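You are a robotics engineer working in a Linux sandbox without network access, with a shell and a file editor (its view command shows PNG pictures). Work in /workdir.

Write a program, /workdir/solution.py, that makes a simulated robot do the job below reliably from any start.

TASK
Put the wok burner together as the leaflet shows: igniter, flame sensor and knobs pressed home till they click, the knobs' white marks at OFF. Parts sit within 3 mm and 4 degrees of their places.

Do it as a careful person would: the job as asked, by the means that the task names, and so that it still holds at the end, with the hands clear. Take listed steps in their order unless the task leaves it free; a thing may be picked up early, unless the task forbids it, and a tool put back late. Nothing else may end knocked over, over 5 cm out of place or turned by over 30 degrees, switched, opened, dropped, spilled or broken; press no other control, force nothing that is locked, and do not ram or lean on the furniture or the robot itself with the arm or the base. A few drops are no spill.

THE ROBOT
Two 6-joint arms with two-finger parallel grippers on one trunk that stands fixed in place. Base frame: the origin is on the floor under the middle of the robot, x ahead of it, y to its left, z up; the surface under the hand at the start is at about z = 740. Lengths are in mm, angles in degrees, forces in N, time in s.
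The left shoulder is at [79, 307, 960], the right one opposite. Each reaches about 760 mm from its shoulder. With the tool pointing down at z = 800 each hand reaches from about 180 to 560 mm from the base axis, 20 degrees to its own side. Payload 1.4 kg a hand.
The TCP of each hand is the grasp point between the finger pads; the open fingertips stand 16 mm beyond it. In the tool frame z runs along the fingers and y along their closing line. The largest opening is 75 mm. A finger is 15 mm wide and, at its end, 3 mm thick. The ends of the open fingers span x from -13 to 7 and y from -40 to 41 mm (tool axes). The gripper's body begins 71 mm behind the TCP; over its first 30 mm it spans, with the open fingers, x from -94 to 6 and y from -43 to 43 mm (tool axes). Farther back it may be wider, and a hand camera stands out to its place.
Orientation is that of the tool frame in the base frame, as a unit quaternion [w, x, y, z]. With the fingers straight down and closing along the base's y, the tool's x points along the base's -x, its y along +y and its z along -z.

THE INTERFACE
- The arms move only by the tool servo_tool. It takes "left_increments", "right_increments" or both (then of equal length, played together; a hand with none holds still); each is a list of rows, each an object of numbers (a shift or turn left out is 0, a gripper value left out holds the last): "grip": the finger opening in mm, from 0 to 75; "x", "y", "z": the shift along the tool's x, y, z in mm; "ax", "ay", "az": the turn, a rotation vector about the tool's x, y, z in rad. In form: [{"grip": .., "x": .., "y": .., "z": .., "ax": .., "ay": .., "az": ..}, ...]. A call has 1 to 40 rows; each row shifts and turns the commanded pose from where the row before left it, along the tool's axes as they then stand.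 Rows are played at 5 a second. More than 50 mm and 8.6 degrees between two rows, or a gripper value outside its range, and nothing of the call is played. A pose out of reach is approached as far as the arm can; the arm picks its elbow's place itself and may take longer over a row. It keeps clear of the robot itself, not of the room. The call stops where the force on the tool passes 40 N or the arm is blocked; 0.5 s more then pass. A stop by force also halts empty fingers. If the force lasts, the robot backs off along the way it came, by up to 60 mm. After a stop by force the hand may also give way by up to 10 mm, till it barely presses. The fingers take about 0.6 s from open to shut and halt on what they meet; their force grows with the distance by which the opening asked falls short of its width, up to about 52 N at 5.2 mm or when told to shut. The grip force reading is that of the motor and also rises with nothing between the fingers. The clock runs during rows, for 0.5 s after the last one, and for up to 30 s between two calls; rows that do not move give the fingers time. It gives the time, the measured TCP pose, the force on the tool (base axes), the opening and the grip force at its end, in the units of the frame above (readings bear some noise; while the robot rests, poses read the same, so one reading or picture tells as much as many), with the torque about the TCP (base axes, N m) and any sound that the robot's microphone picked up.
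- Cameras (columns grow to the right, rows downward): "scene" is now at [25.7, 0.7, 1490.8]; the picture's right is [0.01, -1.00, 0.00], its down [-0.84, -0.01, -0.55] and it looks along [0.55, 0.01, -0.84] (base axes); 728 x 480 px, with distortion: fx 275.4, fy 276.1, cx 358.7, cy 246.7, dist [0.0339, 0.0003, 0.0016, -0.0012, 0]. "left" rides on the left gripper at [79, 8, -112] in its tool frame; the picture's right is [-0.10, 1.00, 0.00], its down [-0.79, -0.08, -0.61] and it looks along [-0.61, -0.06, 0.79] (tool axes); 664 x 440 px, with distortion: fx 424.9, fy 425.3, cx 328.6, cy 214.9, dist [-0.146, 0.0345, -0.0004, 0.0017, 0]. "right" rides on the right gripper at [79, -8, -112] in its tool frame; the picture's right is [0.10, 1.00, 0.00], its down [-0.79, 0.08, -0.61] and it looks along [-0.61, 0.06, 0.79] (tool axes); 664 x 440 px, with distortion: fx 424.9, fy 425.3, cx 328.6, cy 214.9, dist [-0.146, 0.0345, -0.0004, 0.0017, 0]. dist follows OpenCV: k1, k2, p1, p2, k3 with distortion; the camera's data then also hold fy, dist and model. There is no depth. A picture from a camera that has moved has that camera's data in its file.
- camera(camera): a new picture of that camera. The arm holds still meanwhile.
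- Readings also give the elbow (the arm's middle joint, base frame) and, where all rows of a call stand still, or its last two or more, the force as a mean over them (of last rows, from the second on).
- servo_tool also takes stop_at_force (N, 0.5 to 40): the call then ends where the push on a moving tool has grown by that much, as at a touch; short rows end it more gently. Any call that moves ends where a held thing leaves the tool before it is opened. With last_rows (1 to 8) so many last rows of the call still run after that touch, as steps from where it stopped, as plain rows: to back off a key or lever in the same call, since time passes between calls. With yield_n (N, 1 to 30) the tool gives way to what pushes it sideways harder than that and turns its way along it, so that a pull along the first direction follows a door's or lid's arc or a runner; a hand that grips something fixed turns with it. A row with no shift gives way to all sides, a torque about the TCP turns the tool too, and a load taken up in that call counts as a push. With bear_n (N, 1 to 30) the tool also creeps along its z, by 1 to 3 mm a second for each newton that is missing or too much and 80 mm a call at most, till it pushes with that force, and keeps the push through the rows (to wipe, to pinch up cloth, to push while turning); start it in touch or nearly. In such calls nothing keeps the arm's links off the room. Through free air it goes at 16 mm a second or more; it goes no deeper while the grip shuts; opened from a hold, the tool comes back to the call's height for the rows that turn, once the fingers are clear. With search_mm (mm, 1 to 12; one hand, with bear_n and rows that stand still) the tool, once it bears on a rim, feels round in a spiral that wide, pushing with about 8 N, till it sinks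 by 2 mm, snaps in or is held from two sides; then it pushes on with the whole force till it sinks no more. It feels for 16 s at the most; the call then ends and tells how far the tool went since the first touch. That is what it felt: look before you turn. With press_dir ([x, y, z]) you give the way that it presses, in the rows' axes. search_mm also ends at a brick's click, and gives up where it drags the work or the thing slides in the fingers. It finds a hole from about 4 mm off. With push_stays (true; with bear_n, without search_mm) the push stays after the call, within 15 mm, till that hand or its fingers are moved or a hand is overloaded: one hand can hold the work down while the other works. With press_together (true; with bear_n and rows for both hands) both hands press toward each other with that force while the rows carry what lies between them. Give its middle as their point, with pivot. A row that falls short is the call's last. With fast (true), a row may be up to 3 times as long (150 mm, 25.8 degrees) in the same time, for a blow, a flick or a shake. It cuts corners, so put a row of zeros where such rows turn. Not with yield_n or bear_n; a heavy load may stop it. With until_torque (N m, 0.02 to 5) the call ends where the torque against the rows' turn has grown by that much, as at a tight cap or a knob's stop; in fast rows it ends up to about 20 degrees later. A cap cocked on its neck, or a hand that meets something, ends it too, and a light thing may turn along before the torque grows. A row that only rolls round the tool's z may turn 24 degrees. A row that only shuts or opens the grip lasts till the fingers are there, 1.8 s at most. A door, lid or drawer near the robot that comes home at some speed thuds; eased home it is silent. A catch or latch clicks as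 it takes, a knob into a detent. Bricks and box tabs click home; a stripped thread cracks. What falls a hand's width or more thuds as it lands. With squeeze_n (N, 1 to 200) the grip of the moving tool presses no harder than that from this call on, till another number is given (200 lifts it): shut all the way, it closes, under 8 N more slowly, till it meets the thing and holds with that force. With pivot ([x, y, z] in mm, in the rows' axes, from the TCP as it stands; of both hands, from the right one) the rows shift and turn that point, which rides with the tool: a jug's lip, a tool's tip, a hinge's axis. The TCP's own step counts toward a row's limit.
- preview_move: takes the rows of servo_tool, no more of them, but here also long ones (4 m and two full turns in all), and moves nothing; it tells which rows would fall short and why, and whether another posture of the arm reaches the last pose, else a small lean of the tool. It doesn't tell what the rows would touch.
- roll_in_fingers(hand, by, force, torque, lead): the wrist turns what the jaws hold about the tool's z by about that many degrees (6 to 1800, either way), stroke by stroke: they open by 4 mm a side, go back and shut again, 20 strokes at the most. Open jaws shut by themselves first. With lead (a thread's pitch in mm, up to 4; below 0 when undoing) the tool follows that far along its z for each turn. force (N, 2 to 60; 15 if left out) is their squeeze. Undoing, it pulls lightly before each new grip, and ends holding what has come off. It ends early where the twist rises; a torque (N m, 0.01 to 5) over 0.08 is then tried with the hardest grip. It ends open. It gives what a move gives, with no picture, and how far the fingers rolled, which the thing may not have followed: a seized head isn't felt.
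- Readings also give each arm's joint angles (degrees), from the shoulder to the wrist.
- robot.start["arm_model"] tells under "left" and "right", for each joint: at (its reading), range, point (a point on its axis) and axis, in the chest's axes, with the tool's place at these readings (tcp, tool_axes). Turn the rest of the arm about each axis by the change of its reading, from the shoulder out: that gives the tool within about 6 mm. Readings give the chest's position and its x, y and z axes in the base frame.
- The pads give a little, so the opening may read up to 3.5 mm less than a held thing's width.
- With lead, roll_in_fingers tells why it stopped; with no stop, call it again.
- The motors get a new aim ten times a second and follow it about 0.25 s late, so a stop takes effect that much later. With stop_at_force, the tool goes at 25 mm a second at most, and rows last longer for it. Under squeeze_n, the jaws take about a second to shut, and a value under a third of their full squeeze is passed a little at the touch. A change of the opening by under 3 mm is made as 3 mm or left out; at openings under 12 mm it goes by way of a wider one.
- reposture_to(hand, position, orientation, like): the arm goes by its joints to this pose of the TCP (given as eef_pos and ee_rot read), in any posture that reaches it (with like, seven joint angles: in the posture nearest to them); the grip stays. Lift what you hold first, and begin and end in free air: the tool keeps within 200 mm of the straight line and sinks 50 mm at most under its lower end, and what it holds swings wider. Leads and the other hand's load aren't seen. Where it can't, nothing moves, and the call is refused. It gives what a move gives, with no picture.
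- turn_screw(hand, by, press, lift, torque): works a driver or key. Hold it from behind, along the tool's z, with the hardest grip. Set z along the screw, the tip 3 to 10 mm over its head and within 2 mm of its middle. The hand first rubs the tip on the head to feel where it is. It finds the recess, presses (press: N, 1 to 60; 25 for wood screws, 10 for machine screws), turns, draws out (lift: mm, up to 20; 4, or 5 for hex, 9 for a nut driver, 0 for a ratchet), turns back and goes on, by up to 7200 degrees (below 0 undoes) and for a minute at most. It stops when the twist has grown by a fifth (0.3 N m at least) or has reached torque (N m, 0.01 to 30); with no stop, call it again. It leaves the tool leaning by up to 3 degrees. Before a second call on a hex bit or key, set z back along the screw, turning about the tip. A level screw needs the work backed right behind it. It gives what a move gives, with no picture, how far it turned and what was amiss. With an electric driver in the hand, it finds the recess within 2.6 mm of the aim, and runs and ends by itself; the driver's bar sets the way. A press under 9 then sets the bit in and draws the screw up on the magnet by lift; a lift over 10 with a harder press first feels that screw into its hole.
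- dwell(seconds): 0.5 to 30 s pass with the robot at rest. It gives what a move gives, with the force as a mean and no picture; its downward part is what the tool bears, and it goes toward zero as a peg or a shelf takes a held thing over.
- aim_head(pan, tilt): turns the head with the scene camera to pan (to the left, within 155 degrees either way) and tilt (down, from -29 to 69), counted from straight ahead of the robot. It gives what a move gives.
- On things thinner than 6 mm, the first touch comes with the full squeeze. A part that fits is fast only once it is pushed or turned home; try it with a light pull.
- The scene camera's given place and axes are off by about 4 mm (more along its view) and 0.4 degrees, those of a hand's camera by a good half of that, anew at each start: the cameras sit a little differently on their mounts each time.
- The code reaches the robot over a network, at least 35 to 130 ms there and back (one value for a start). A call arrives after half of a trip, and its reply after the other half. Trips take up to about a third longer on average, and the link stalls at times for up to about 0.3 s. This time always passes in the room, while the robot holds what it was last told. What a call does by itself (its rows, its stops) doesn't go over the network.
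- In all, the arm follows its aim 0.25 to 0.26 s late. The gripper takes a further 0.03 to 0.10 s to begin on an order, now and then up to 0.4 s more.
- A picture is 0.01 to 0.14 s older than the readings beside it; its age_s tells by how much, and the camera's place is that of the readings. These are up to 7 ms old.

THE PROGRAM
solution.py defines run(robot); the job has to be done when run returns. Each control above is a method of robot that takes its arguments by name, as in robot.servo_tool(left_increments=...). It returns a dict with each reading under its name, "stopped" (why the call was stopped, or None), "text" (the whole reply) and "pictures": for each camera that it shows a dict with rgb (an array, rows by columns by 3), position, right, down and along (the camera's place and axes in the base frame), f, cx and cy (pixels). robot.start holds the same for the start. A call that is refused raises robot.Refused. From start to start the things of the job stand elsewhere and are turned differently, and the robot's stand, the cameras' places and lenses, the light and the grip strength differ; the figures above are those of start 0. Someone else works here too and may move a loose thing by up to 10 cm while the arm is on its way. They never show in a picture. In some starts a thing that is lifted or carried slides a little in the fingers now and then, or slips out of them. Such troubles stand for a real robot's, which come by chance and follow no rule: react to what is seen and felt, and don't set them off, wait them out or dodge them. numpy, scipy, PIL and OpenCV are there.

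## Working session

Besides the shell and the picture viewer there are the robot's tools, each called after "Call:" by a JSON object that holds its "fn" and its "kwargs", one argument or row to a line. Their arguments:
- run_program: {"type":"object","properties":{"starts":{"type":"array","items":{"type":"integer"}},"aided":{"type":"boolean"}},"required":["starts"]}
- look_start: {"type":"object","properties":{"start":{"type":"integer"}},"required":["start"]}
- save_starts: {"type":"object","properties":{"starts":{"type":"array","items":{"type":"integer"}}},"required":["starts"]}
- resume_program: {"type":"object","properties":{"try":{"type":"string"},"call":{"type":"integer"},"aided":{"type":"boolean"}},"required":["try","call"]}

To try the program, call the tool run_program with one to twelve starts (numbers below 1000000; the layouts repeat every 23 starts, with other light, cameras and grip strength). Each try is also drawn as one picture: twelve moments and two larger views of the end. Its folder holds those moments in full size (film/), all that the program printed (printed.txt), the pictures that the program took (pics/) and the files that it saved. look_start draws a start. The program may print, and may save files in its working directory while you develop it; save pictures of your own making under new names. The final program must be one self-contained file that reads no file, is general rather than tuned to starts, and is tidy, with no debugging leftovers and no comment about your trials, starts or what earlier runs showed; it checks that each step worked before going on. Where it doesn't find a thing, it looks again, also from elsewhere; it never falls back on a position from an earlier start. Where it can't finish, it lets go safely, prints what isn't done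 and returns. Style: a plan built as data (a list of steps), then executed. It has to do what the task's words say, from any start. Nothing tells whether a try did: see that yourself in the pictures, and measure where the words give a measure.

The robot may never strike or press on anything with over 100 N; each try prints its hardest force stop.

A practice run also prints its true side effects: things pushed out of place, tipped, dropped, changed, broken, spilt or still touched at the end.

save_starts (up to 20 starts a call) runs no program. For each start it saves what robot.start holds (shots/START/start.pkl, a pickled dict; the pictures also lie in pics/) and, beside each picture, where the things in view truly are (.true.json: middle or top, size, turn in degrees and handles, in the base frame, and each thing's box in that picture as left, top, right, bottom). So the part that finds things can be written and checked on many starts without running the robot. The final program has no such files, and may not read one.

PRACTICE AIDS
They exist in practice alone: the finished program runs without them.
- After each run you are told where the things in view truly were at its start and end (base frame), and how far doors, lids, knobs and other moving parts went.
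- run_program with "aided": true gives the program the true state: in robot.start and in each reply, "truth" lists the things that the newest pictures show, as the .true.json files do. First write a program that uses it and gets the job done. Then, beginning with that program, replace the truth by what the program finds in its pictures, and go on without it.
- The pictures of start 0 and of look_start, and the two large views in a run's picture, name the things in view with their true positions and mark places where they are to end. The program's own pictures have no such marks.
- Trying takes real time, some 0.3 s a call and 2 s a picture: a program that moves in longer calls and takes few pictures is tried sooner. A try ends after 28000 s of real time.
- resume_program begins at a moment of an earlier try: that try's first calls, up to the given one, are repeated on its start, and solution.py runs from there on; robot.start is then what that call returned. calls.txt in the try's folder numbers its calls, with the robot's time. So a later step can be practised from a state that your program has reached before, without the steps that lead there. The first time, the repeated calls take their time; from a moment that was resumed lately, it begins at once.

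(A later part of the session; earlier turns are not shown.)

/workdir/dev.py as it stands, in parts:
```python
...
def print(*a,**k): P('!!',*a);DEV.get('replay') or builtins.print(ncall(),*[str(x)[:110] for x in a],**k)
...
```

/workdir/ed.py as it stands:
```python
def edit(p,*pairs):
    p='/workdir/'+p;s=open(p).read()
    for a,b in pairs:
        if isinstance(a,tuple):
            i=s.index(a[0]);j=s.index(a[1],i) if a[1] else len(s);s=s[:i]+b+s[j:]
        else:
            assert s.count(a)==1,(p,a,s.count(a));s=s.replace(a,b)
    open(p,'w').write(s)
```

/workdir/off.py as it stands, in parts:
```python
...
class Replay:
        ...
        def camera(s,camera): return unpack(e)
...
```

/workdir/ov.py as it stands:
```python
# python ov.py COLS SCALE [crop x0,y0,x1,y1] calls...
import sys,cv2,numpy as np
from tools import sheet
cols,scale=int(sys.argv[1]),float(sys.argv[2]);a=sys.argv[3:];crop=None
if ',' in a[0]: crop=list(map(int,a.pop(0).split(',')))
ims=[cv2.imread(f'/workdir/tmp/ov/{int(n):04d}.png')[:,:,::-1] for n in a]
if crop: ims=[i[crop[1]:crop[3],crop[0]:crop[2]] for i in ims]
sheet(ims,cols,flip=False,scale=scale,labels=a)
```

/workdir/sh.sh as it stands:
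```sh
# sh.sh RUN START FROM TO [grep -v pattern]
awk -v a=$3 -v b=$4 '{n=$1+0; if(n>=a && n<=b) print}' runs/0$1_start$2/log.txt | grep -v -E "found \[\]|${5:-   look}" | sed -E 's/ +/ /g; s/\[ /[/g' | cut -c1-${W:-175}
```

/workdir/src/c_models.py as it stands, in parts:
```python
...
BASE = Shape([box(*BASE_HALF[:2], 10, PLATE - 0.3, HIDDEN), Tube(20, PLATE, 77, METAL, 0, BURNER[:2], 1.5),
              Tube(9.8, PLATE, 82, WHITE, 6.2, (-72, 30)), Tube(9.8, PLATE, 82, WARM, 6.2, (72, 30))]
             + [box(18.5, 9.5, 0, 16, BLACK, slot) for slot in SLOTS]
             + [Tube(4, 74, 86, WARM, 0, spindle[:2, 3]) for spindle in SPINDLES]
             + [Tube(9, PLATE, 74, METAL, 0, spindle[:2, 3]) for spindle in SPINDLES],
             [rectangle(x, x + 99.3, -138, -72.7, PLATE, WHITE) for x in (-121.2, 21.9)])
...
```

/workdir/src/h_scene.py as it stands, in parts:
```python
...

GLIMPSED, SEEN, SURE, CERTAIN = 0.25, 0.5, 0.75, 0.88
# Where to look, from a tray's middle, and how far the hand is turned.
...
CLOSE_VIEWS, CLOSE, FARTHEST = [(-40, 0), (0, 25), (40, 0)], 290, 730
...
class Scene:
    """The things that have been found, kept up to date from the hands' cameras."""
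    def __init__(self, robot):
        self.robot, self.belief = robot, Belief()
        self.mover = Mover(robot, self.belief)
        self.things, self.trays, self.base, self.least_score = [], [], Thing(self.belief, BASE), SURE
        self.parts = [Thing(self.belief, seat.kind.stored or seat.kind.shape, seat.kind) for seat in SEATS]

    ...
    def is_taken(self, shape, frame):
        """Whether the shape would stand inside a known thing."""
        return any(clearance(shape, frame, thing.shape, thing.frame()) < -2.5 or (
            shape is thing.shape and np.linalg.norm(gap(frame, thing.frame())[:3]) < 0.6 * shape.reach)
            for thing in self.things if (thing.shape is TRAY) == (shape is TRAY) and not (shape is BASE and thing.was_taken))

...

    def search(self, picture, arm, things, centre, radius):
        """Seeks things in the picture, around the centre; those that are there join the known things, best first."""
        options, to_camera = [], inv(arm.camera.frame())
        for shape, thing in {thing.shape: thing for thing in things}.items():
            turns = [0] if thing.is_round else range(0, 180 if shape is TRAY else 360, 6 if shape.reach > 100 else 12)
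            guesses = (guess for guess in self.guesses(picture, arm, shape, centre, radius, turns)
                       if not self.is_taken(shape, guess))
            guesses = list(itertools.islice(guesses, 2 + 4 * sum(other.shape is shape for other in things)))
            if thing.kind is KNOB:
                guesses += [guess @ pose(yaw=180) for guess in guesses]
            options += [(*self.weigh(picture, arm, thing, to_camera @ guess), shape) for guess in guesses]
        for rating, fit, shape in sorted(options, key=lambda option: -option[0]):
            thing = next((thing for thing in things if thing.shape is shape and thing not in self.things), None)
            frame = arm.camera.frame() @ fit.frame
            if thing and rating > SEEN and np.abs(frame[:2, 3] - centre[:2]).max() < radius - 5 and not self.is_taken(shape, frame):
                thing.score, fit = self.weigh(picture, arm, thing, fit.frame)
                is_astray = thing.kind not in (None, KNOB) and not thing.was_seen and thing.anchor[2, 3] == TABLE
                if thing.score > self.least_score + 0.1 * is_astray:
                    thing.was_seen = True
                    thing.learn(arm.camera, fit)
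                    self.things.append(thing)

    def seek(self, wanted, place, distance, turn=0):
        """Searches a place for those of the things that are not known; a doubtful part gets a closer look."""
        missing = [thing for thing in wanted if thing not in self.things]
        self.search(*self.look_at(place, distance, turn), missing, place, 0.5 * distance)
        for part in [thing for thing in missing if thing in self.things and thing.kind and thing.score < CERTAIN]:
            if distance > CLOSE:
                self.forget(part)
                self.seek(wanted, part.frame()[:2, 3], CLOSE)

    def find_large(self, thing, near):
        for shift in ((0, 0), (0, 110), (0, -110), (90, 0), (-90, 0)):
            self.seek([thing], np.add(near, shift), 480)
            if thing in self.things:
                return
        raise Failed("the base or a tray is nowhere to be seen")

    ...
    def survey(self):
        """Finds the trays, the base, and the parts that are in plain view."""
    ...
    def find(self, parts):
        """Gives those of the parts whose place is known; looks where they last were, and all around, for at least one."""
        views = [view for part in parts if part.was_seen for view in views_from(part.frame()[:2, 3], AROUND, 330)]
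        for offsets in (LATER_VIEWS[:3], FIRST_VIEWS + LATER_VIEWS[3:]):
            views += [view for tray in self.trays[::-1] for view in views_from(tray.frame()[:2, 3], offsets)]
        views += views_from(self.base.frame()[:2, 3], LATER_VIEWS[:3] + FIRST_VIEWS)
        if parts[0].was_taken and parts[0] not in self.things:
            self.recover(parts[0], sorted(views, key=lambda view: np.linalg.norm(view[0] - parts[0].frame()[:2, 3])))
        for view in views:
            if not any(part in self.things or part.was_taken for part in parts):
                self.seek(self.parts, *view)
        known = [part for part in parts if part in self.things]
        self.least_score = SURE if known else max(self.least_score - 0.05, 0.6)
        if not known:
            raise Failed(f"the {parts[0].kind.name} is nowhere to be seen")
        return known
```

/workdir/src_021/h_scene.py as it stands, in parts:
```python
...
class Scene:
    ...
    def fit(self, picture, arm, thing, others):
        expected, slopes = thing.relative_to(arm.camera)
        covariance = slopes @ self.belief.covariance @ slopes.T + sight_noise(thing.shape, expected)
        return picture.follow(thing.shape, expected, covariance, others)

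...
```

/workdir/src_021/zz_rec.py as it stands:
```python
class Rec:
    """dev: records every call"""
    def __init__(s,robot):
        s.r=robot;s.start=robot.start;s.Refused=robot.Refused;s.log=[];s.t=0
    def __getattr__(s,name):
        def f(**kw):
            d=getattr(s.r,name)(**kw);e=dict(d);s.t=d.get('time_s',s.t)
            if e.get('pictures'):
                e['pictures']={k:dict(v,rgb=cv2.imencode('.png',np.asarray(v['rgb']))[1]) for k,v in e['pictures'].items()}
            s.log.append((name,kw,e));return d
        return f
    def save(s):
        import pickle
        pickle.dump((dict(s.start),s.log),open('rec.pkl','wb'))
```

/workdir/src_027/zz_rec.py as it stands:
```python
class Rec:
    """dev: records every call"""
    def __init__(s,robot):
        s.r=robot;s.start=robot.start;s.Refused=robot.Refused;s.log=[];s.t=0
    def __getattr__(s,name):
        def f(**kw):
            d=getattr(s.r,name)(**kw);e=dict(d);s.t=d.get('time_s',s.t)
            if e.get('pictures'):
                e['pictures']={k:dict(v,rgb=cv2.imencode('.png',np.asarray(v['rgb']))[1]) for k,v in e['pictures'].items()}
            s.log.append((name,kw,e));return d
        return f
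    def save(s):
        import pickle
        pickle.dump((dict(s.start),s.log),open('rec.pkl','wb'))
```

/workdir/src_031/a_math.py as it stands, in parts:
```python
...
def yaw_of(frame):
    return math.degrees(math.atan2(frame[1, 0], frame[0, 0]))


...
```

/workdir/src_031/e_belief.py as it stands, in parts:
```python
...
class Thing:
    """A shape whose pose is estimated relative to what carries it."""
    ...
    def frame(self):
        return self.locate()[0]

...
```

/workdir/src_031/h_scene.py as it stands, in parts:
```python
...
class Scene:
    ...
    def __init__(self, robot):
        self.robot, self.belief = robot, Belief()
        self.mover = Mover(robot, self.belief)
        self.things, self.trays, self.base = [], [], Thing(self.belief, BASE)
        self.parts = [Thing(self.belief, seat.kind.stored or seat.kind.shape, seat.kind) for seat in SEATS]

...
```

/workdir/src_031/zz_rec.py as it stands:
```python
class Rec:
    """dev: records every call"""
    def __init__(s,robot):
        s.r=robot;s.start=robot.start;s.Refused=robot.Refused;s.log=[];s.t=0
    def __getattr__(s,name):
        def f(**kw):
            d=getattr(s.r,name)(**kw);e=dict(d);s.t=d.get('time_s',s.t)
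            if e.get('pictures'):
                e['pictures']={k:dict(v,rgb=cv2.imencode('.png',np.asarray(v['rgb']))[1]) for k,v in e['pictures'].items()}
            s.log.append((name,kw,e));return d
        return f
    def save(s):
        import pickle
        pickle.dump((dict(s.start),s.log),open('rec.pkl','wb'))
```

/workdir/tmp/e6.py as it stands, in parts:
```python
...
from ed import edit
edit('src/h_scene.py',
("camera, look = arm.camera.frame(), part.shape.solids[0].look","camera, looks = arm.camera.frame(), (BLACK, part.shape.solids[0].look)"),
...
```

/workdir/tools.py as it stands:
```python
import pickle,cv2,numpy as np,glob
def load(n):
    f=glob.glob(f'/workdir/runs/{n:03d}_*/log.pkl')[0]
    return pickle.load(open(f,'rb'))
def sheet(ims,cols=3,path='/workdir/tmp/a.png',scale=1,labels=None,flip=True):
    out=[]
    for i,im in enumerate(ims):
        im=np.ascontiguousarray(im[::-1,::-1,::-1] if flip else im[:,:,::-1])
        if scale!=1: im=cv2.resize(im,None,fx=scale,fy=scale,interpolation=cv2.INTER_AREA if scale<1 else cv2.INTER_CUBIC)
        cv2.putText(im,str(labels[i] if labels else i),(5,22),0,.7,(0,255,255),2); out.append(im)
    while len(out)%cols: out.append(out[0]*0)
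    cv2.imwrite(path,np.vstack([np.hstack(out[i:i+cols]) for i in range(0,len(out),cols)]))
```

```bash
cd /workdir && for d in runs/02[57]_* runs/031*; do grep -m3 -E "found \[\('(base|tray)" $d/log.txt | awk -v d=${d:5} '{s=s" "$1":"substr($4,4,4)"="substr($NF,1,4)} END{print d, s}'; done
```

```text
025_start46  4:tray=0.96 8:tray=0.99 10:base=0.83
025_start50  4:tray=0.88 8:tray=0.95 10:base=0.85
025_start51  4:tray=0.87 8:tray=0.93 10:base=0.88
025_start55  4:tray=0.89 8:tray=0.95 10:base=0.83
025_start60  4:tray=0.93 8:tray=0.96 10:base=0.87
025_start68  4:tray=0.93 8:tray=0.97 10:base=0.92
027_start70  4:tray=0.96 8:tray=0.96 10:base=0.9)
027_start72  4:tray=0.9) 8:tray=0.94 10:base=0.77
027_start75  4:tray=0.86 8:tray=0.95 10:base=0.86
027_start76  4:tray=0.91 8:tray=0.92 10:base=0.86
027_start77  4:tray=0.91 8:tray=0.98 10:base=0.81
027_start79  4:tray=0.92 8:tray=0.97 10:base=0.85
027_start80  4:tray=0.94 8:tray=0.98 10:base=0.78
027_start81  4:tray=0.9) 8:tray=0.97 10:base=0.83
027_start82  4:tray=0.96 8:tray=0.92 10:base=0.86
027_start84  4:tray=0.91 8:tray=0.97 10:base=0.83
031_start100  5:tray=0.91 8:tray=0.96 10:base=0.9)
031_start85  5:tray=0.95 8:tray=0.9) 10:base=0.92
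031_start86  5:tray=0.85 8:tray=0.96 10:base=0.75
031_start87  5:tray=0.88 8:tray=0.97 10:base=0.83
031_start88  5:tray=0.87 8:tray=0.93 10:base=0.8)
031_start90  5:tray=0.93 8:tray=0.93 10:base=0.86
031_start93  5:tray=0.98 8:tray=0.96 10:base=0.82
031_start96  5:tray=0.9) 8:tray=0.97 10:base=0.82
```

```bash
cd /workdir && cat > t23.py <<'E'
from off import *
import multiprocessing as mp
def one(rs):
    r=Replay(*rs);r.Refused=KeyError
    sc=Scene(r);out=[]
    o=Scene.weigh
    def w(s,p,a,t,g):
        x=o(s,p,a,t,g)
        if t.shape is BASE: out.append((round(float(x[0]),2),round(yaw_of(a.camera.frame()@x[1].frame))))
        return x
    Scene.weigh=w
    class Done(Exception):pass
    os_=Scene.seek
    def sk(s,wanted,*a):
        if len(wanted)>1: raise Done
        os_(s,wanted,*a)
    Scene.seek=sk
    try: sc.survey()
    except Done: pass
    except AssertionError as e: out.append(e)
    Scene.weigh=o;Scene.seek=os_
    return rs,out
with mp.Pool(2) as p:
    for rs,o in p.imap(one,[(31,s) for s in (85,86,87,88,90,93,96,100)]): print(rs,o)
E
OMP_NUM_THREADS=1 python t23.py
```

```text
(31, 85) [(0.92, -83), (0.44, 98), (0.27, 114), (0.29, -156), (0.31, -151), (0.24, 71), (0.92, -83)]
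(31, 86) [(0.73, -91), (0.2, 108), (0.32, -20), (0.38, 78), (0.27, -153), (0.17, -36), (0.75, -91)]
(31, 87) [(0.83, -91), (0.31, 138), (0.51, 89), (0.52, 179), (0.31, 149), (0.32, -140), (0.83, -91)]
(31, 88) [(0.8, -82), (0.32, -169), (0.36, 101), (0.45, 8), (0.0, 96), (0.0, -172), (0.8, -82)]
(31, 90) [(0.86, -85), (0.32, 115), (0.26, 120), (0.32, -43), (0.26, 62), (0.23, 113), (0.86, -85)]
(31, 93) [(0.81, -92), (0.4, -90), (0.28, 114), (0.34, 139), (0.0, 133), (0.43, -2), (0.82, -92)]
(31, 96) [(0.82, 178), (0.59, 88), (0.37, -91), (0.2, -168), (0.51, -2), (0.23, 179), (0.82, 178)]
(31, 100) [(0.9, -94), (0.34, -29), (0.3, 58), (0.28, -55), (0.24, 44), (0.24, -91), (0.9, -94)]
```

```bash
cd /workdir && cat > e1.py <<'E'
from ed import edit
edit('src/h_scene.py',
('GLIMPSED, SEEN, SURE, CERTAIN = 0.25, 0.5, 0.75, 0.88','GLIMPSED, SEEN, LIKELY, SURE, CERTAIN = 0.25, 0.5, 0.65, 0.75, 0.88'),
('self.least_score + 0.1','least + 0.1'),
('''        self.things, self.trays, self.base, self.least_score = [], [], Thing(self.belief, BASE), SURE
''','''        self.things, self.trays, self.base = [], [], Thing(self.belief, BASE)
'''),
('''        self.least_score = SURE if known else max(self.least_score - 0.05, 0.6)
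''',''),
('def search(self, picture, arm, things, centre, radius):','def search(self, picture, arm, things, centre, radius, least):'),
('''            frame = arm.camera.frame() @ fit.frame
            if thing and rating > SEEN and np.abs(frame[:2, 3] - centre[:2]).max() < radius - 5 and not self.is_taken(shape, frame):
''','''            frame = arm.camera.frame() @ fit.frame
            is_inside = np.abs(frame[:2, 3] - centre).max() < radius - 5
            if thing and rating > SEEN and is_inside and not self.is_taken(shape, frame):
'''),
('def seek(self, wanted, place, distance, turn=0):','def seek(self, wanted, place, distance, turn=0, least=SURE):'),
('missing, place, 0.5 * distance)','missing, place, 0.5 * distance, least)'),
('self.seek(wanted, part.frame()[:2, 3], CLOSE)','self.seek(wanted, part.frame()[:2, 3], CLOSE, least=least)'),
('''        for shift in ((0, 0), (0, 110), (0, -110), (90, 0), (-90, 0)):
            self.seek([thing], np.add(near, shift), 480)
''','''        for least, shift in itertools.product((SURE, LIKELY), ((0, 0), (0, 110), (0, -110), (90, 0), (-90, 0))):
            self.seek([thing], np.add(near, shift), 480, least=least)
'''),
('''        for view in views:
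            if not any(part in self.things or part.was_taken for part in parts):
                self.seek(self.parts, *view)
''','''        for (wanted, least), view in itertools.product([(self.parts, SURE), (parts, LIKELY)], views):
            if not any(part in self.things or part.was_taken for part in parts):
                self.seek(wanted, *view, least)
'''))
E
python e1.py; W=200 bash sh.sh 31 87 505 660 '   look|steer' | grep -E "MADE|!!|TAKE|released|put" | head -30
```

```text
507 935 released [-104.6 104.8 92.8] tilt 0.3 yaw 89.8 TRUE [466 99 854] y-146 t0
507 935 !! Trying to fit the pan support: a move was stopped in row 5 (left hand): the held thing left the tool; the commanded pose is now the measured one.
514 955 MADE OUT pan support [425. 57. 855.] 0.54 [401.2 14.9 850.2] tilt 131.0 yaw -96.5 []
522 1008 MADE OUT pan support [408. -1. 831.] 0.63 [421.2 4.1 823.9] tilt 104.3 yaw 27.3 [([413.0, -1.0, 824.0], 26.0, 105)]
531 1059 MADE OUT pan support [320. 262. 788.] 0.43 [287.3 259. 765.2] tilt 36.8 yaw 96.9 []
542 1123 MADE OUT pan support [346. -47. 812.] 0.55 [401.7 -13.5 847.7] tilt 110.4 yaw 45.3 []
550 1167 MADE OUT pan support [376. -8. 850.] 0.64 [421.2 4.1 824. ] tilt 104.7 yaw 27.5 [([413.0, -1.0, 824.0], 26.0, 105)]
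556 1203 MADE OUT pan support [335. -59. 768.] 0.37 [286.7 -95. 746. ] tilt 23.1 yaw 95.1 []
565 1254 MADE OUT pan support [406. 168. 831.] 0.39 [385.6 198.1 862.9] tilt 134.8 yaw -37.4 []
571 1287 MADE OUT pan support [395. 121. 868.] 0.28 [380.2 70. 883. ] tilt 97.9 yaw -6.7 []
584 1355 MADE OUT pan support [477. -26. 851.] 0.68 [420.5 4.2 824.6] tilt 105.1 yaw 27.3 []
593 1402 MADE OUT pan support [458. 206. 852.] 0.35 [474. 196.1 856. ] tilt 113.2 yaw -97.5 [([467.0, 171.0, 831.0], -73.0, 0)]
599 1438 MADE OUT pan support [432. 165. 859.] 0.37 [481.2 199.4 854. ] tilt 31.6 yaw 1.8 [([467.0, 171.0, 831.0], -73.0, 0)]
613 1520 MADE OUT pan support [386. 203. 840.] 0.32 [373.3 241. 809.7] tilt 60.1 yaw 19.5 []
619 1558 MADE OUT pan support [479. 244. 821.] 0.34 [444.9 199.9 854.7] tilt 36.3 yaw 2.5 []
628 1610 MADE OUT pan support [520. -3. 851.] 0.32 [534.3 -40.4 784.3] tilt 23.0 yaw -179.4 [([524.0, 40.0, 843.0], -46.0, 0)]
639 1676 MADE OUT pan support [493. 189. 841.] 0.40 [456.7 184.9 861.5] tilt 99.4 yaw -79.7 [([525.0, 157.0, 843.0], 43.0, 0), ([467.0, 171.0, 831.0], -73.0, 0)]
645 1713 MADE OUT pan support [519. 220. 813.] 0.30 [478.1 179.9 860.5] tilt 110.6 yaw 61.7 []
654 1769 MADE OUT pan support [635. -445. 788.] 0.35 [686.7 -443.5 772.4] tilt 156.8 yaw -179.4 []
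660 1803 MADE OUT pan support [580. -452. 772.] 0.38 [619.8 -469.1 768.2] tilt 163.6 yaw 2.0 []
```

```bash
cd /workdir && cat mk.sh && bash mk.sh && python -c "import ast;ast.parse(open('solution.py').read())"
```

```text
cat src/[a-y]_*.py src/zz_rec.py dev.py > solution.py; python -m pyflakes solution.py 2>/dev/null | head; python -c "exec(open('solution.py').read())"
```

Call:
{"fn": "run_program", "kwargs": {
  "starts": [101,102,103,104,105,106,107,108,109,110],
  "aided": true
}}

```text
start 101: the program ran to its end; ended at 1266 s after 710 calls; force stops 0; side effects: none; picture: runs/032_start101/film.png
truly, at the start (base frame, mm): wok burner base middle [626.0, 46.0, 783.0], turned -87.0 degrees; burner body middle [592.0, 315.0, 762.0], turned -83.0 degrees; outer crown middle [434.0, 295.0, 752.0], turned -83.0 degrees; outer cap ring middle [498.0, 427.0, 750.0], turned -83.0 degrees; inner cap middle [382.0, 424.0, 751.0], turned -83.0 degrees; pan support middle [460.0, -198.0, 777.0], turned -90.0 degrees; pan support middle [460.0, -318.0, 777.0], turned -90.0 degrees; pan support middle [535.0, -198.0, 777.0], turned -90.0 degrees; pan support middle [535.0, -318.0, 777.0], turned -90.0 degrees; igniter pin middle [390.0, -195.0, 765.0], turned -90.0 degrees; flame sensor middle [390.0, -295.0, 765.0], turned -90.0 degrees; gas knob middle [621.0, -160.0, 759.0], turned -42.0 degrees; gas knob middle [701.0, -264.0, 755.0], turned 93.0 degrees; burner parts tray middle [495.0, -255.0, 750.0], turned -90.0 degrees
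truly, at the end (base frame, mm): wok burner base middle [625.0, 44.0, 783.0], turned -87.0 degrees; burner body middle [654.0, 44.0, 828.0], turned -107.0 degrees; outer crown middle [654.0, 45.0, 834.0], turned -120.0 degrees; outer cap ring middle [654.0, 45.0, 842.0], turned -140.0 degrees; inner crown middle [654.0, 45.0, 840.0], turned -108.0 degrees; inner cap middle [653.0, 44.0, 854.0], turned -124.0 degrees; pan support middle [594.0, 100.0, 843.0], turned 138.0 degrees; pan support middle [710.0, 106.0, 843.0], turned 48.0 degrees; pan support middle [599.0, -16.0, 843.0], turned -132.0 degrees; pan support middle [716.0, -11.0, 843.0], turned -42.0 degrees; igniter pin middle [652.0, 117.0, 831.0], turned -25.0 degrees; flame sensor middle [659.0, -27.0, 831.0], turned -39.0 degrees; gas knob middle [513.0, 93.0, 829.0], turned -87.0 degrees; gas knob middle [518.0, -17.0, 829.0], turned -88.0 degrees; burner parts tray middle [501.0, 359.0, 745.0], turned -83.0 degrees; burner parts tray middle [495.0, -255.0, 750.0], turned -90.0 degrees
298 Trying to fit the inner cap: it is not where it was.
574 Trying to fit the knob: a move was cut short.
709 The burner is put together.

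start 102: the program ran to its end; ended at 2266 s after 756 calls; force stops 0; side effects: none; picture: runs/032_start102/film.png
truly, at the start (base frame, mm): wok burner base middle [637.0, 48.0, 783.0], turned -95.0 degrees; burner body middle [592.0, 311.0, 762.0], turned -88.0 degrees; outer crown middle [433.0, 291.0, 752.0], turned 107.0 degrees; outer cap ring middle [508.0, 432.0, 750.0], turned -88.0 degrees; inner crown middle [618.0, 447.0, 758.0], turned -88.0 degrees; inner cap middle [393.0, 440.0, 751.0], turned -88.0 degrees; pan support middle [460.0, -198.0, 777.0], turned -90.0 degrees; pan support middle [460.0, -318.0, 777.0], turned -90.0 degrees; pan support middle [535.0, -198.0, 777.0], turned -90.0 degrees; pan support middle [535.0, -318.0, 777.0], turned -90.0 degrees; igniter pin middle [390.0, -195.0, 765.0], turned -90.0 degrees; flame sensor middle [390.0, -295.0, 765.0], turned -90.0 degrees; gas knob middle [610.0, -237.0, 759.0], turned 89.0 degrees; gas knob middle [599.0, -344.0, 759.0], turned 71.0 degrees; burner parts tray middle [505.0, 363.0, 745.0], turned -88.0 degrees; burner parts tray middle [495.0, -255.0, 750.0], turned -90.0 degrees
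truly, at the end (base frame, mm): wok burner base middle [630.0, 53.0, 783.0], turned -95.0 degrees; burner body middle [659.0, 51.0, 828.0], turned -124.0 degrees; outer crown middle [658.0, 52.0, 834.0], turned 75.0 degrees; outer cap ring middle [657.0, 52.0, 842.0], turned -142.0 degrees; inner crown middle [658.0, 52.0, 840.0], turned 146.0 degrees; inner cap middle [393.0, 440.0, 751.0], turned -88.0 degrees; pan support middle [460.0, -198.0, 777.0], turned -90.0 degrees; pan support middle [460.0, -318.0, 777.0], turned -90.0 degrees; pan support middle [535.0, -198.0, 777.0], turned -90.0 degrees; pan support middle [535.0, -318.0, 777.0], turned -90.0 degrees; igniter pin middle [666.0, 123.0, 831.0], turned -66.0 degrees; flame sensor middle [654.0, -21.0, 831.0], turned -51.0 degrees; gas knob middle [610.0, -237.0, 759.0], turned 89.0 degrees; gas knob middle [599.0, -344.0, 759.0], turned 71.0 degrees; burner parts tray middle [495.0, -255.0, 750.0], turned -90.0 degrees; burner parts tray middle [505.0, 363.0, 745.0], turned -88.0 degrees
286 Trying to fit the inner crown: it is not where it was.
374 Trying to fit the inner crown: the inner crown is nowhere to be seen.
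456 Trying to fit the inner crown: the inner crown is nowhere to be seen.
538 Trying to fit the inner crown: the inner crown is nowhere to be seen.
620 Trying to fit the inner crown: the inner crown is nowhere to be seen.
702 Trying to fit the inner crown: the inner crown is nowhere to be seen.
755 Not done: fit the inner crown, fit the inner cap, fit the pan support, fit the pan support, fit the pan suppor

start 103: the program ran to its end; ended at 491 s after 215 calls; force stops 0; side effects: none; picture: runs/032_start103/film.png
truly, at the start (base frame, mm): wok burner base middle [600.0, 102.0, 783.0], turned -93.0 degrees; burner body middle [544.0, 368.0, 762.0], turned -85.0 degrees; outer crown middle [384.0, 354.0, 752.0], turned -85.0 degrees; outer cap ring middle [453.0, 483.0, 750.0], turned -85.0 degrees; inner crown middle [562.0, 505.0, 758.0], turned -85.0 degrees; inner cap middle [338.0, 485.0, 751.0], turned -85.0 degrees; pan support middle [400.0, -151.0, 777.0], turned -87.0 degrees; pan support middle [406.0, -271.0, 777.0], turned -87.0 degrees; pan support middle [475.0, -147.0, 777.0], turned -87.0 degrees; pan support middle [481.0, -267.0, 777.0], turned -87.0 degrees; igniter pin middle [330.0, -152.0, 765.0], turned -87.0 degrees; flame sensor middle [335.0, -252.0, 765.0], turned -87.0 degrees; gas knob middle [571.0, -163.0, 759.0], turned -92.0 degrees; gas knob middle [642.0, -215.0, 755.0], turned 50.0 degrees; burner parts tray middle [454.0, 415.0, 745.0], turned -85.0 degrees; burner parts tray middle [438.0, -207.0, 750.0], turned -87.0 degrees
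truly, at the end (base frame, mm): wok burner base middle [594.0, 110.0, 783.0], turned -93.0 degrees; burner body middle [544.0, 368.0, 762.0], turned -85.0 degrees; outer crown middle [384.0, 354.0, 752.0], turned -85.0 degrees; outer cap ring middle [453.0, 483.0, 750.0], turned -85.0 degrees; inner crown middle [562.0, 505.0, 758.0], turned -85.0 degrees; inner cap middle [338.0, 485.0, 751.0], turned -85.0 degrees; pan support middle [400.0, -151.0, 777.0], turned -87.0 degrees; pan support middle [406.0, -271.0, 777.0], turned -87.0 degrees; pan support middle [475.0, -147.0, 777.0], turned -87.0 degrees; pan support middle [481.0, -267.0, 777.0], turned -87.0 degrees; igniter pin middle [330.0, -152.0, 765.0], turned -87.0 degrees; flame sensor middle [335.0, -252.0, 765.0], turned -87.0 degrees; gas knob middle [571.0, -163.0, 759.0], turned -92.0 degrees; gas knob middle [642.0, -215.0, 755.0], turned 50.0 degrees; burner parts tray middle [438.0, -207.0, 750.0], turned -87.0 degrees; burner parts tray middle [454.0, 415.0, 745.0], turned -85.0 degrees
94 Trying to fit the igniter: it is not where it was.
113 Trying to fit the igniter: it is not where it was.
131 Trying to fit the igniter: a move was cut short.
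141 Trying to fit the igniter: a move was cut short.
150 Trying to fit the igniter: a move was cut short.
160 Trying to fit the igniter: a move was cut short.
214 Not done: fit the igniter, fit the flame sensor, fit the burner body, fit the outer crown, fit the outer cap r

start 104: the program ran to its end; ended at 1104 s after 629 calls; force stops 0; side effects: none; picture: runs/032_start104/film.png
truly, at the start (base frame, mm): wok burner base middle [616.0, 9.0, 783.0], turned -88.0 degrees; burner body middle [580.0, 250.0, 762.0], turned -90.0 degrees; outer crown middle [420.0, 250.0, 752.0], turned -90.0 degrees; outer cap ring middle [500.0, 373.0, 750.0], turned -90.0 degrees; inner crown middle [610.0, 385.0, 758.0], turned -90.0 degrees; inner cap middle [385.0, 385.0, 751.0], turned -90.0 degrees; pan support middle [460.0, -248.0, 777.0], turned -90.0 degrees; pan support middle [460.0, -368.0, 777.0], turned -90.0 degrees; pan support middle [535.0, -248.0, 777.0], turned -90.0 degrees; pan support middle [535.0, -368.0, 777.0], turned -90.0 degrees; igniter pin middle [390.0, -245.0, 765.0], turned -90.0 degrees; flame sensor middle [390.0, -345.0, 765.0], turned -90.0 degrees; gas knob middle [630.0, -208.0, 759.0], turned 134.0 degrees; gas knob middle [749.0, -394.0, 755.0], turned -100.0 degrees; burner parts tray middle [495.0, 305.0, 745.0], turned -90.0 degrees; burner parts tray middle [495.0, -305.0, 750.0], turned -90.0 degrees
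truly, at the end (base frame, mm): wok burner base middle [614.0, 8.0, 783.0], turned -87.0 degrees; burner body middle [643.0, 9.0, 828.0], turned -102.0 degrees; outer crown middle [642.0, 10.0, 834.0], turned -104.0 degrees; outer cap ring middle [641.0, 10.0, 842.0], turned -164.0 degrees; inner crown middle [642.0, 9.0, 840.0], turned -159.0 degrees; inner cap middle [642.0, 9.0, 854.0], turned -132.0 degrees; pan support middle [588.0, -51.0, 843.0], turned -133.0 degrees; pan support middle [705.0, -46.0, 843.0], turned -42.0 degrees; pan support middle [582.0, 66.0, 843.0], turned 137.0 degrees; pan support middle [699.0, 71.0, 843.0], turned 47.0 degrees; igniter pin middle [641.0, 82.0, 831.0], turned -73.0 degrees; flame sensor middle [647.0, -62.0, 831.0], turned -71.0 degrees; gas knob middle [501.0, 58.0, 829.0], turned -87.0 degrees; gas knob middle [506.0, -52.0, 829.0], turned -87.0 degrees; burner parts tray middle [495.0, 305.0, 745.0], turned -90.0 degrees; burner parts tray middle [495.0, -305.0, 750.0], turned -90.0 degrees
628 The burner is put together.

start 105: the program ran to its end; ended at 1042 s after 620 calls; force stops 0; side effects: none; picture: runs/032_start105/film.png
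truly, at the start (base frame, mm): wok burner base middle [595.0, 7.0, 783.0], turned -89.0 degrees; burner body middle [542.0, 242.0, 762.0], turned -96.0 degrees; outer crown middle [383.0, 258.0, 752.0], turned -96.0 degrees; outer cap ring middle [474.0, 373.0, 750.0], turned -96.0 degrees; inner crown middle [585.0, 374.0, 758.0], turned -96.0 degrees; inner cap middle [361.0, 396.0, 751.0], turned -96.0 degrees; pan support middle [410.0, -248.0, 777.0], turned -90.0 degrees; pan support middle [410.0, -368.0, 777.0], turned -90.0 degrees; pan support middle [485.0, -248.0, 777.0], turned -90.0 degrees; pan support middle [485.0, -368.0, 777.0], turned -90.0 degrees; igniter pin middle [340.0, -245.0, 765.0], turned -90.0 degrees; flame sensor middle [340.0, -345.0, 765.0], turned -90.0 degrees; gas knob middle [580.0, -232.0, 759.0], turned -89.0 degrees; gas knob middle [581.0, -376.0, 759.0], turned 51.0 degrees; burner parts tray middle [445.0, -305.0, 750.0], turned -90.0 degrees; burner parts tray middle [463.0, 306.0, 745.0], turned -96.0 degrees
truly, at the end (base frame, mm): wok burner base middle [594.0, 10.0, 783.0], turned -90.0 degrees; burner body middle [623.0, 10.0, 828.0], turned -141.0 degrees; outer crown middle [622.0, 9.0, 834.0], turned -127.0 degrees; outer cap ring middle [622.0, 8.0, 842.0], turned -122.0 degrees; inner crown middle [622.0, 10.0, 840.0], turned -170.0 degrees; inner cap middle [622.0, 10.0, 854.0], turned -155.0 degrees; pan support middle [565.0, -49.0, 843.0], turned -134.0 degrees; pan support middle [682.0, 69.0, 843.0], turned 44.0 degrees; pan support middle [565.0, 68.0, 843.0], turned 135.0 degrees; pan support middle [682.0, -49.0, 843.0], turned -44.0 degrees; igniter pin middle [624.0, 82.0, 831.0], turned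 -14.0 degrees; flame sensor middle [624.0, -62.0, 831.0], turned -45.0 degrees; gas knob middle [484.0, 64.0, 829.0], turned -90.0 degrees; gas knob middle [484.0, -46.0, 829.0], turned -90.0 degrees; burner parts tray middle [440.0, -308.0, 750.0], turned -89.0 degrees; burner parts tray middle [463.0, 306.0, 745.0], turned -96.0 degrees
78 Trying to fit the igniter: it is not where it was.
499 Trying to fit the knob: the fingers did not close on it squarely.
619 The burner is put together.

start 106: the program ran to its end; ended at 1662 s after 1101 calls; force stops 0; side effects: none; picture: runs/032_start106/film.png
truly, at the start (base frame, mm): wok burner base middle [639.0, 49.0, 783.0], turned -91.0 degrees; burner body middle [596.0, 289.0, 762.0], turned -96.0 degrees; outer crown middle [437.0, 305.0, 752.0], turned -96.0 degrees; outer cap ring middle [528.0, 420.0, 750.0], turned -96.0 degrees; inner crown middle [639.0, 421.0, 758.0], turned -96.0 degrees; inner cap middle [415.0, 443.0, 751.0], turned -96.0 degrees; pan support middle [460.0, -198.0, 777.0], turned -90.0 degrees; pan support middle [460.0, -318.0, 777.0], turned -90.0 degrees; pan support middle [535.0, -198.0, 777.0], turned -90.0 degrees; pan support middle [535.0, -318.0, 777.0], turned -90.0 degrees; igniter pin middle [390.0, -195.0, 765.0], turned -90.0 degrees; flame sensor middle [390.0, -295.0, 765.0], turned -90.0 degrees; gas knob middle [700.0, -280.0, 755.0], turned 119.0 degrees; gas knob middle [600.0, -263.0, 759.0], turned 19.0 degrees; burner parts tray middle [517.0, 353.0, 745.0], turned -96.0 degrees; burner parts tray middle [495.0, -255.0, 750.0], turned -90.0 degrees
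truly, at the end (base frame, mm): wok burner base middle [641.0, 44.0, 783.0], turned -91.0 degrees; burner body middle [670.0, 44.0, 828.0], turned -128.0 degrees; outer crown middle [669.0, 44.0, 834.0], turned -121.0 degrees; outer cap ring middle [668.0, 44.0, 842.0], turned -157.0 degrees; inner crown middle [669.0, 44.0, 840.0], turned -106.0 degrees; inner cap middle [668.0, 45.0, 854.0], turned -154.0 degrees; pan support middle [611.0, -14.0, 843.0], turned -136.0 degrees; pan support middle [730.0, 101.0, 843.0], turned 43.0 degrees; pan support middle [535.0, -198.0, 777.0], turned -90.0 degrees; pan support middle [728.0, -16.0, 843.0], turned -46.0 degrees; igniter pin middle [672.0, 116.0, 831.0], turned -74.0 degrees; flame sensor middle [669.0, -28.0, 831.0], turned -58.0 degrees; gas knob middle [700.0, -280.0, 755.0], turned 119.0 degrees; gas knob middle [600.0, -263.0, 759.0], turned 19.0 degrees; burner parts tray middle [517.0, 353.0, 745.0], turned -96.0 degrees; burner parts tray middle [495.0, -255.0, 750.0], turned -90.0 degrees
153 Trying to fit the burner body: a move was stopped in row 7 (left hand): the held thing left the tool; the comm
567 Trying to fit the pan support: it does not come to sit in its place.
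657 Trying to fit the pan support: it does not come to sit in its place.
752 Trying to fit the pan support: it does not come to sit in its place.
850 Trying to fit the pan support: it does not come to sit in its place.
947 Trying to fit the pan support: it does not come to sit in its place.
1052 Trying to fit the pan support: it does not come to sit in its place.
1100 Not done: fit the pan support, fit the pan support, fit the knob, fit the knob

start 107: the program ran to its end; ended at 1220 s after 685 calls; force stops 0; side effects: none; picture: runs/032_start107/film.png
truly, at the start (base frame, mm): wok burner base middle [635.0, -2.0, 783.0], turned -94.0 degrees; burner body middle [586.0, 265.0, 762.0], turned -88.0 degrees; outer crown middle [426.0, 260.0, 752.0], turned -88.0 degrees; outer cap ring middle [502.0, 385.0, 750.0], turned -88.0 degrees; inner crown middle [612.0, 400.0, 758.0], turned -88.0 degrees; inner cap middle [387.0, 394.0, 751.0], turned -88.0 degrees; pan support middle [460.0, -248.0, 777.0], turned -90.0 degrees; pan support middle [460.0, -368.0, 777.0], turned -90.0 degrees; pan support middle [535.0, -248.0, 777.0], turned -90.0 degrees; igniter pin middle [390.0, -245.0, 765.0], turned -90.0 degrees; flame sensor middle [390.0, -345.0, 765.0], turned -90.0 degrees; gas knob middle [700.0, -308.0, 755.0], turned -88.0 degrees; burner parts tray middle [495.0, -305.0, 750.0], turned -90.0 degrees; burner parts tray middle [499.0, 317.0, 745.0], turned -88.0 degrees
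truly, at the end (base frame, mm): wok burner base middle [633.0, 6.0, 783.0], turned -93.0 degrees; burner body middle [663.0, 5.0, 828.0], turned -122.0 degrees; outer crown middle [662.0, 4.0, 834.0], turned -108.0 degrees; outer cap ring middle [661.0, 5.0, 842.0], turned 146.0 degrees; inner crown middle [662.0, 5.0, 840.0], turned -167.0 degrees; inner cap middle [661.0, 6.0, 854.0], turned -137.0 degrees; pan support middle [608.0, 66.0, 843.0], turned 132.0 degrees; pan support middle [717.0, -58.0, 843.0], turned -48.0 degrees; pan support middle [601.0, -51.0, 843.0], turned -138.0 degrees; pan support middle [724.0, 59.0, 843.0], turned 42.0 degrees; igniter pin middle [667.0, 76.0, 831.0], turned -78.0 degrees; flame sensor middle [659.0, -68.0, 831.0], turned -65.0 degrees; gas knob middle [520.0, -43.0, 829.0], turned -94.0 degrees; gas knob middle [527.0, 67.0, 829.0], turned -93.0 degrees; burner parts tray middle [493.0, -305.0, 750.0], turned -90.0 degrees; burner parts tray middle [499.0, 317.0, 745.0], turned -88.0 degrees
582 Trying to fit the knob: the hand is held up.
684 The burner is put together.

start 108: the program ran to its end; ended at 1251 s after 663 calls; force stops 0; side effects: none; picture: runs/032_start108/film.png
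truly, at the start (base frame, mm): wok burner base middle [615.0, 52.0, 783.0], turned -82.0 degrees; burner body middle [582.0, 299.0, 762.0], turned -89.0 degrees; outer crown middle [422.0, 296.0, 752.0], turned -89.0 degrees; outer cap ring middle [500.0, 421.0, 750.0], turned -89.0 degrees; inner crown middle [610.0, 434.0, 758.0], turned -89.0 degrees; inner cap middle [385.0, 431.0, 751.0], turned -89.0 degrees; pan support middle [460.0, -198.0, 777.0], turned -90.0 degrees; pan support middle [460.0, -318.0, 777.0], turned -90.0 degrees; pan support middle [535.0, -198.0, 777.0], turned -90.0 degrees; pan support middle [535.0, -318.0, 777.0], turned -90.0 degrees; igniter pin middle [390.0, -195.0, 765.0], turned -90.0 degrees; flame sensor middle [390.0, -295.0, 765.0], turned -90.0 degrees; gas knob middle [605.0, -195.0, 759.0], turned -90.0 degrees; gas knob middle [694.0, -294.0, 755.0], turned 31.0 degrees; burner parts tray middle [496.0, 353.0, 745.0], turned -89.0 degrees; burner parts tray middle [495.0, -255.0, 750.0], turned -90.0 degrees
truly, at the end (base frame, mm): wok burner base middle [616.0, 48.0, 783.0], turned -83.0 degrees; burner body middle [645.0, 52.0, 828.0], turned -110.0 degrees; outer crown middle [644.0, 52.0, 834.0], turned -122.0 degrees; outer cap ring middle [643.0, 52.0, 842.0], turned -144.0 degrees; inner crown middle [644.0, 52.0, 840.0], turned -140.0 degrees; inner cap middle [644.0, 52.0, 854.0], turned -155.0 degrees; pan support middle [711.0, 1.0, 843.0], turned -38.0 degrees; pan support middle [696.0, 117.0, 843.0], turned 52.0 degrees; pan support middle [580.0, 102.0, 843.0], turned 142.0 degrees; pan support middle [595.0, -14.0, 843.0], turned -128.0 degrees; igniter pin middle [637.0, 123.0, 831.0], turned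 -50.0 degrees; flame sensor middle [655.0, -20.0, 831.0], turned -35.0 degrees; gas knob middle [500.0, 89.0, 829.0], turned -83.0 degrees; gas knob middle [514.0, -20.0, 829.0], turned -83.0 degrees; burner parts tray middle [496.0, 353.0, 745.0], turned -89.0 degrees; burner parts tray middle [494.0, -255.0, 750.0], turned -90.0 degrees
448 Trying to fit the pan support: a move was stopped in row 4 (right hand): the held thing left the tool; the com
527 Trying to fit the knob: a move was cut short.
573 Trying to fit the knob: the hand is held up.
662 The burner is put together.

start 109: the program ran to its end; ended at 1541 s after 820 calls; force stops 0; side effects: none; picture: runs/032_start109/film.png
truly, at the start (base frame, mm): wok burner base middle [652.0, 117.0, 783.0], turned -91.0 degrees; burner body middle [580.0, 350.0, 762.0], turned -90.0 degrees; outer crown middle [420.0, 350.0, 752.0], turned -90.0 degrees; outer cap ring middle [500.0, 473.0, 750.0], turned -90.0 degrees; inner crown middle [610.0, 485.0, 758.0], turned -90.0 degrees; inner cap middle [385.0, 485.0, 751.0], turned -90.0 degrees; pan support middle [460.0, -148.0, 777.0], turned -90.0 degrees; pan support middle [460.0, -268.0, 777.0], turned -90.0 degrees; pan support middle [535.0, -148.0, 777.0], turned -90.0 degrees; pan support middle [535.0, -268.0, 777.0], turned -90.0 degrees; igniter pin middle [390.0, -145.0, 765.0], turned -90.0 degrees; flame sensor middle [390.0, -245.0, 765.0], turned -90.0 degrees; gas knob middle [724.0, -234.0, 755.0], turned -102.0 degrees; gas knob middle [627.0, -312.0, 759.0], turned 126.0 degrees; burner parts tray middle [495.0, 405.0, 745.0], turned -90.0 degrees; burner parts tray middle [495.0, -205.0, 750.0], turned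 -90.0 degrees
truly, at the end (base frame, mm): wok burner base middle [646.0, 123.0, 783.0], turned -91.0 degrees; burner body middle [675.0, 124.0, 828.0], turned -122.0 degrees; outer crown middle [674.0, 123.0, 834.0], turned -137.0 degrees; outer cap ring middle [673.0, 123.0, 842.0], turned -148.0 degrees; inner crown middle [674.0, 124.0, 840.0], turned -107.0 degrees; inner cap middle [673.0, 124.0, 854.0], turned -152.0 degrees; pan support middle [735.0, 181.0, 843.0], turned 44.0 degrees; pan support middle [618.0, 182.0, 843.0], turned 134.0 degrees; pan support middle [733.0, 64.0, 843.0], turned -46.0 degrees; pan support middle [616.0, 65.0, 843.0], turned -136.0 degrees; igniter pin middle [677.0, 195.0, 831.0], turned -91.0 degrees; flame sensor middle [675.0, 51.0, 831.0], turned -47.0 degrees; gas knob middle [535.0, 70.0, 829.0], turned -91.0 degrees; gas knob middle [536.0, 180.0, 829.0], turned -91.0 degrees; burner parts tray middle [495.0, -205.0, 750.0], turned -90.0 degrees; burner parts tray middle [495.0, 405.0, 745.0], turned -90.0 degrees
90 Trying to fit the igniter: it is not where it was.
292 Trying to fit the inner cap: it is not where it was.
671 Trying to fit the knob: it is not where it was.
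819 The burner is put together.

start 110: the program ran to its end; ended at 1360 s after 735 calls; force stops 0; side effects: none; picture: runs/032_start110/film.png
truly, at the start (base frame, mm): wok burner base middle [597.0, 97.0, 783.0], turned -92.0 degrees; burner body middle [597.0, 352.0, 762.0], turned -86.0 degrees; outer crown middle [437.0, 341.0, 752.0], turned -86.0 degrees; outer cap ring middle [509.0, 469.0, 750.0], turned -86.0 degrees; inner crown middle [617.0, 489.0, 758.0], turned -86.0 degrees; inner cap middle [393.0, 473.0, 751.0], turned -86.0 degrees; pan support middle [454.0, -143.0, 777.0], turned -88.0 degrees; pan support middle [458.0, -263.0, 777.0], turned -88.0 degrees; pan support middle [529.0, -140.0, 777.0], turned -88.0 degrees; pan support middle [533.0, -260.0, 777.0], turned -88.0 degrees; igniter pin middle [384.0, -143.0, 765.0], turned -88.0 degrees; flame sensor middle [387.0, -242.0, 765.0], turned -88.0 degrees; gas knob middle [729.0, -122.0, 755.0], turned 44.0 degrees; gas knob middle [610.0, -275.0, 759.0], turned 67.0 degrees; burner parts tray middle [508.0, 401.0, 745.0], turned -86.0 degrees; burner parts tray middle [491.0, -199.0, 750.0], turned -88.0 degrees
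truly, at the end (base frame, mm): wok burner base middle [593.0, 97.0, 783.0], turned -92.0 degrees; burner body middle [622.0, 96.0, 828.0], turned -117.0 degrees; outer crown middle [622.0, 96.0, 834.0], turned -116.0 degrees; outer cap ring middle [622.0, 96.0, 842.0], turned -150.0 degrees; inner crown middle [621.0, 96.0, 840.0], turned -103.0 degrees; inner cap middle [622.0, 96.0, 854.0], turned -162.0 degrees; pan support middle [682.0, 152.0, 843.0], turned 43.0 degrees; pan support middle [678.0, 35.0, 843.0], turned -46.0 degrees; pan support middle [566.0, 156.0, 843.0], turned 133.0 degrees; pan support middle [562.0, 39.0, 843.0], turned -136.0 degrees; igniter pin middle [625.0, 168.0, 831.0], turned -74.0 degrees; flame sensor middle [620.0, 24.0, 831.0], turned -60.0 degrees; gas knob middle [481.0, 45.0, 829.0], turned -92.0 degrees; gas knob middle [484.0, 155.0, 829.0], turned -92.0 degrees; burner parts tray middle [490.0, -198.0, 750.0], turned -88.0 degrees; burner parts tray middle [508.0, 401.0, 745.0], turned -86.0 degrees
734 The burner is put together.
```

```bash
cd /workdir; W=200 bash sh.sh 32 102 235 320 XXX | head -70
```

```text
237 403 steer err [1. 0.3 1.7 -0. -0.1 0.1] lag [1.6 -2.4 8.3]
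237 403 sink None
238 405 sink l lag [1.7 -2.2 4.5] F [0.5 0. -2. ] off [0.3 -0.2 2. ] tilt 0.2 yaw 59.7 TRUE [469 55 844] y-116 t1
239 405 look l f0.86 tray0.87 base0.83 flaor0.82 igner0.67 outwn0.76 burdy0.79 outng0.55
239 405 load [-3.7 -42.7 18.4] open 21.4 sc 0.69 off [-0.2 -0.2 1.9] tilt 0.3 yaw 59.7 wt 0 TRUE [469 55 844] y-116 t1
239 405 put -> None [-0.2 -0.2 1.9] tilt 0.3 yaw 59.7
244 411 look l f0.88 tray0.91 tray0.86 base0.87 flaor0.80 igner0.89 knoob0.91 outwn0.35 burdy0.82 outng0.85
244 411 released [-0.9 -0.5 0.1] tilt 0.4 yaw 59.8 TRUE [469 56 842] y-116 t0
244 411 TAKE innwn [625. 437. 744.] left w 38 lean 30 last [0. 0. 16.] cost 9
247 419 look l f0.96 tray0.88 innwn0.95
250 424 steer err [-0.1 -1.1 0.8 -0.1 -0.2 -0.1] lag [-0.4 -0.6 -1.3]
251 424 look l f0.95 tray0.85 innwn0.94
258 431 steer err [0.2 0.4 0.5 0.2 -0.2 0.2] lag [-0.5 -0.9 1. ]
260 432 look l f0.95 tray0.84 innwn0.91
260 432 held: opening 36.9 vs plan [0.8 0.2 0.5] tilt 0.4 yaw 0.1
264 444 look l f0.95 tray0.85 base0.80 panrt0.60 knoob0.94 knoob0.87 outng0.93 innwn0.91
264 444 load [10.4 -0.1 30.2] open 36.9 sc 0.50 off [-6.8 0.8 70.4] tilt 2.0 yaw -29.7 wt 2 TRUE [470 59 910] y152 t2
266 448 steer err [1. 1.1 0.4 0.3 -0. 0.1] lag [1.9 -2.2 7.4]
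267 448 look l f0.95 tray0.90 base0.81 panrt0.63 knoob0.91 knoob0.91 outng0.87 innwn0.50
267 448 load [10.5 -0.1 30. ] open 36.9 sc 0.85 off [0.6 -1. 27.9] tilt 0.3 yaw -30.1 wt 0 TRUE [468 53 867] y151 t0
271 453 steer err [-0.1 -0.1 0.7 -0.1 0. 0.2] lag [0.9 -0.7 2.9]
271 453 sink None
272 456 sink l lag [0.7 -1.5 0.8] F [-1. 0.1 1.3] off [-0.5 0.3 0.5] tilt 0.3 yaw -29.7 TRUE [470 54 840] y152 t0
273 456 look l f0.95 tray0.86 base0.50 panrt0.68 knoob0.88 knoob0.92 outwn0.12 burdy0.64 outng0.22 innwn0.85
273 456 load [10.4 -0.1 30.2] open 36.9 sc 0.77 off [0.8 -0.1 2.6] tilt 0.1 yaw -29.6 wt 0 TRUE [470 54 840] y152 t0
273 456 put -> None [0.8 -0.1 2.6] tilt 0.1 yaw -29.6
278 462 look l f0.66 tray0.93 base0.82 flaor0.64 panrt0.92 panrt0.74 panrt0.93 knoob0.92 knoob0.93 panrt0.54 outwn0.58 outng0.81 innwn0.71
278 462 released [0.5 -0.1 3.6] tilt 1.8 yaw -29.5 TRUE [470 54 840] y152 t0
278 462 TAKE innwn [471. 46. 830.] left w 38 lean 20 last [0. 0. 16.] cost 8
281 468 look l f0.85 tray0.87 base0.83 flaor0.80 panrt0.90 panrt0.70 panrt0.81 outng0.82 innwn0.33
286 473 look l f0.93 tray0.88 base0.84 flaor0.23 panrt0.88 panrt0.89 panrt0.84 panrt0.79 outng0.79
286 473 released [0.5 -0. 3.6] tilt 1.8 yaw -29.6 TRUE [470 54 840] y152 t0
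286 473 !! Trying to fit the inner crown: it is not where it was.
290 487 look r f0.96 tray0.73 tray0.48 base0.85 flaor0.76 igner0.72 panrt0.95 knoob0.93 outwn0.46 burdy0.67 outng0.68
292 491 look r f0.95 tray0.97 base0.85 igner0.43 outwn0.67 innap0.97 burdy0.84 outng0.75
294 495 look r f0.96 tray0.94 base0.95 igner0.81 outwn0.56 innap0.97 burdy0.74 outng0.76
294 495 MADE OUT inner crown [476. 55. 867.] 0.10 [472.9 46.8 869.5] tilt 10.3 yaw -121.4 [([469.0, 54.0, 828.0], -119.0, 0), ([470.0, 55.0, 834.0], 78.0, 0), ([469.0, 56.0, 842.0], -116.0, 0), ([470.
296 516 look r f0.51 tray0.92 tray0.43 base0.87 flaor0.65 outwn0.73 burdy0.90 outng0.93
299 529 look l f0.96 tray0.94 base0.67 outwn0.71 burdy0.79 outng0.85
302 542 look r f0.88 tray0.94 base0.95 panrt0.95 knoob0.88 panrt0.88
305 554 look l f0.96 tray0.94 base0.74 igner0.90 outwn0.78 burdy0.73 outng0.64
308 568 look r f0.88 tray0.94 base0.94 flaor0.62 panrt0.93 knoob0.97 panrt0.83 outwn0.79 burdy0.79 outng0.66
310 574 look r f0.93 tray0.42 base0.83 flaor0.66 igner0.52 outwn0.82 burdy0.86 outng0.75
312 581 look r f0.96 tray0.66 base0.85 flaor0.69 burdy0.87
314 586 look r f0.96 tray0.83 base0.87 flaor0.68 panrt0.18 burdy0.86 outng0.87
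316 592 look r f0.96 tray0.87 base0.86 flaor0.79 burdy0.88
318 600 look r f0.89 tray0.96 base0.94 panrt0.94 panrt0.94 panrt0.93 knoob0.95 knoob0.85 panrt0.56 outwn0.86 burdy0.93 outng0.69
320 607 look r f0.82 tray0.85 tray0.77 base0.93 flaor0.79 igner0.80 panrt0.87 panrt0.96 panrt0.96 knoob0.96 knoob0.81 panrt0.52 outwn0.66 burdy0.90 outng0.77
```

```bash
cd /workdir && python rp.py 32 102 264 295 > /dev/null; python ov.py 3 0.75 330,250,1030,800 267 273 278 281 286 294
```

```text
(no output)
```

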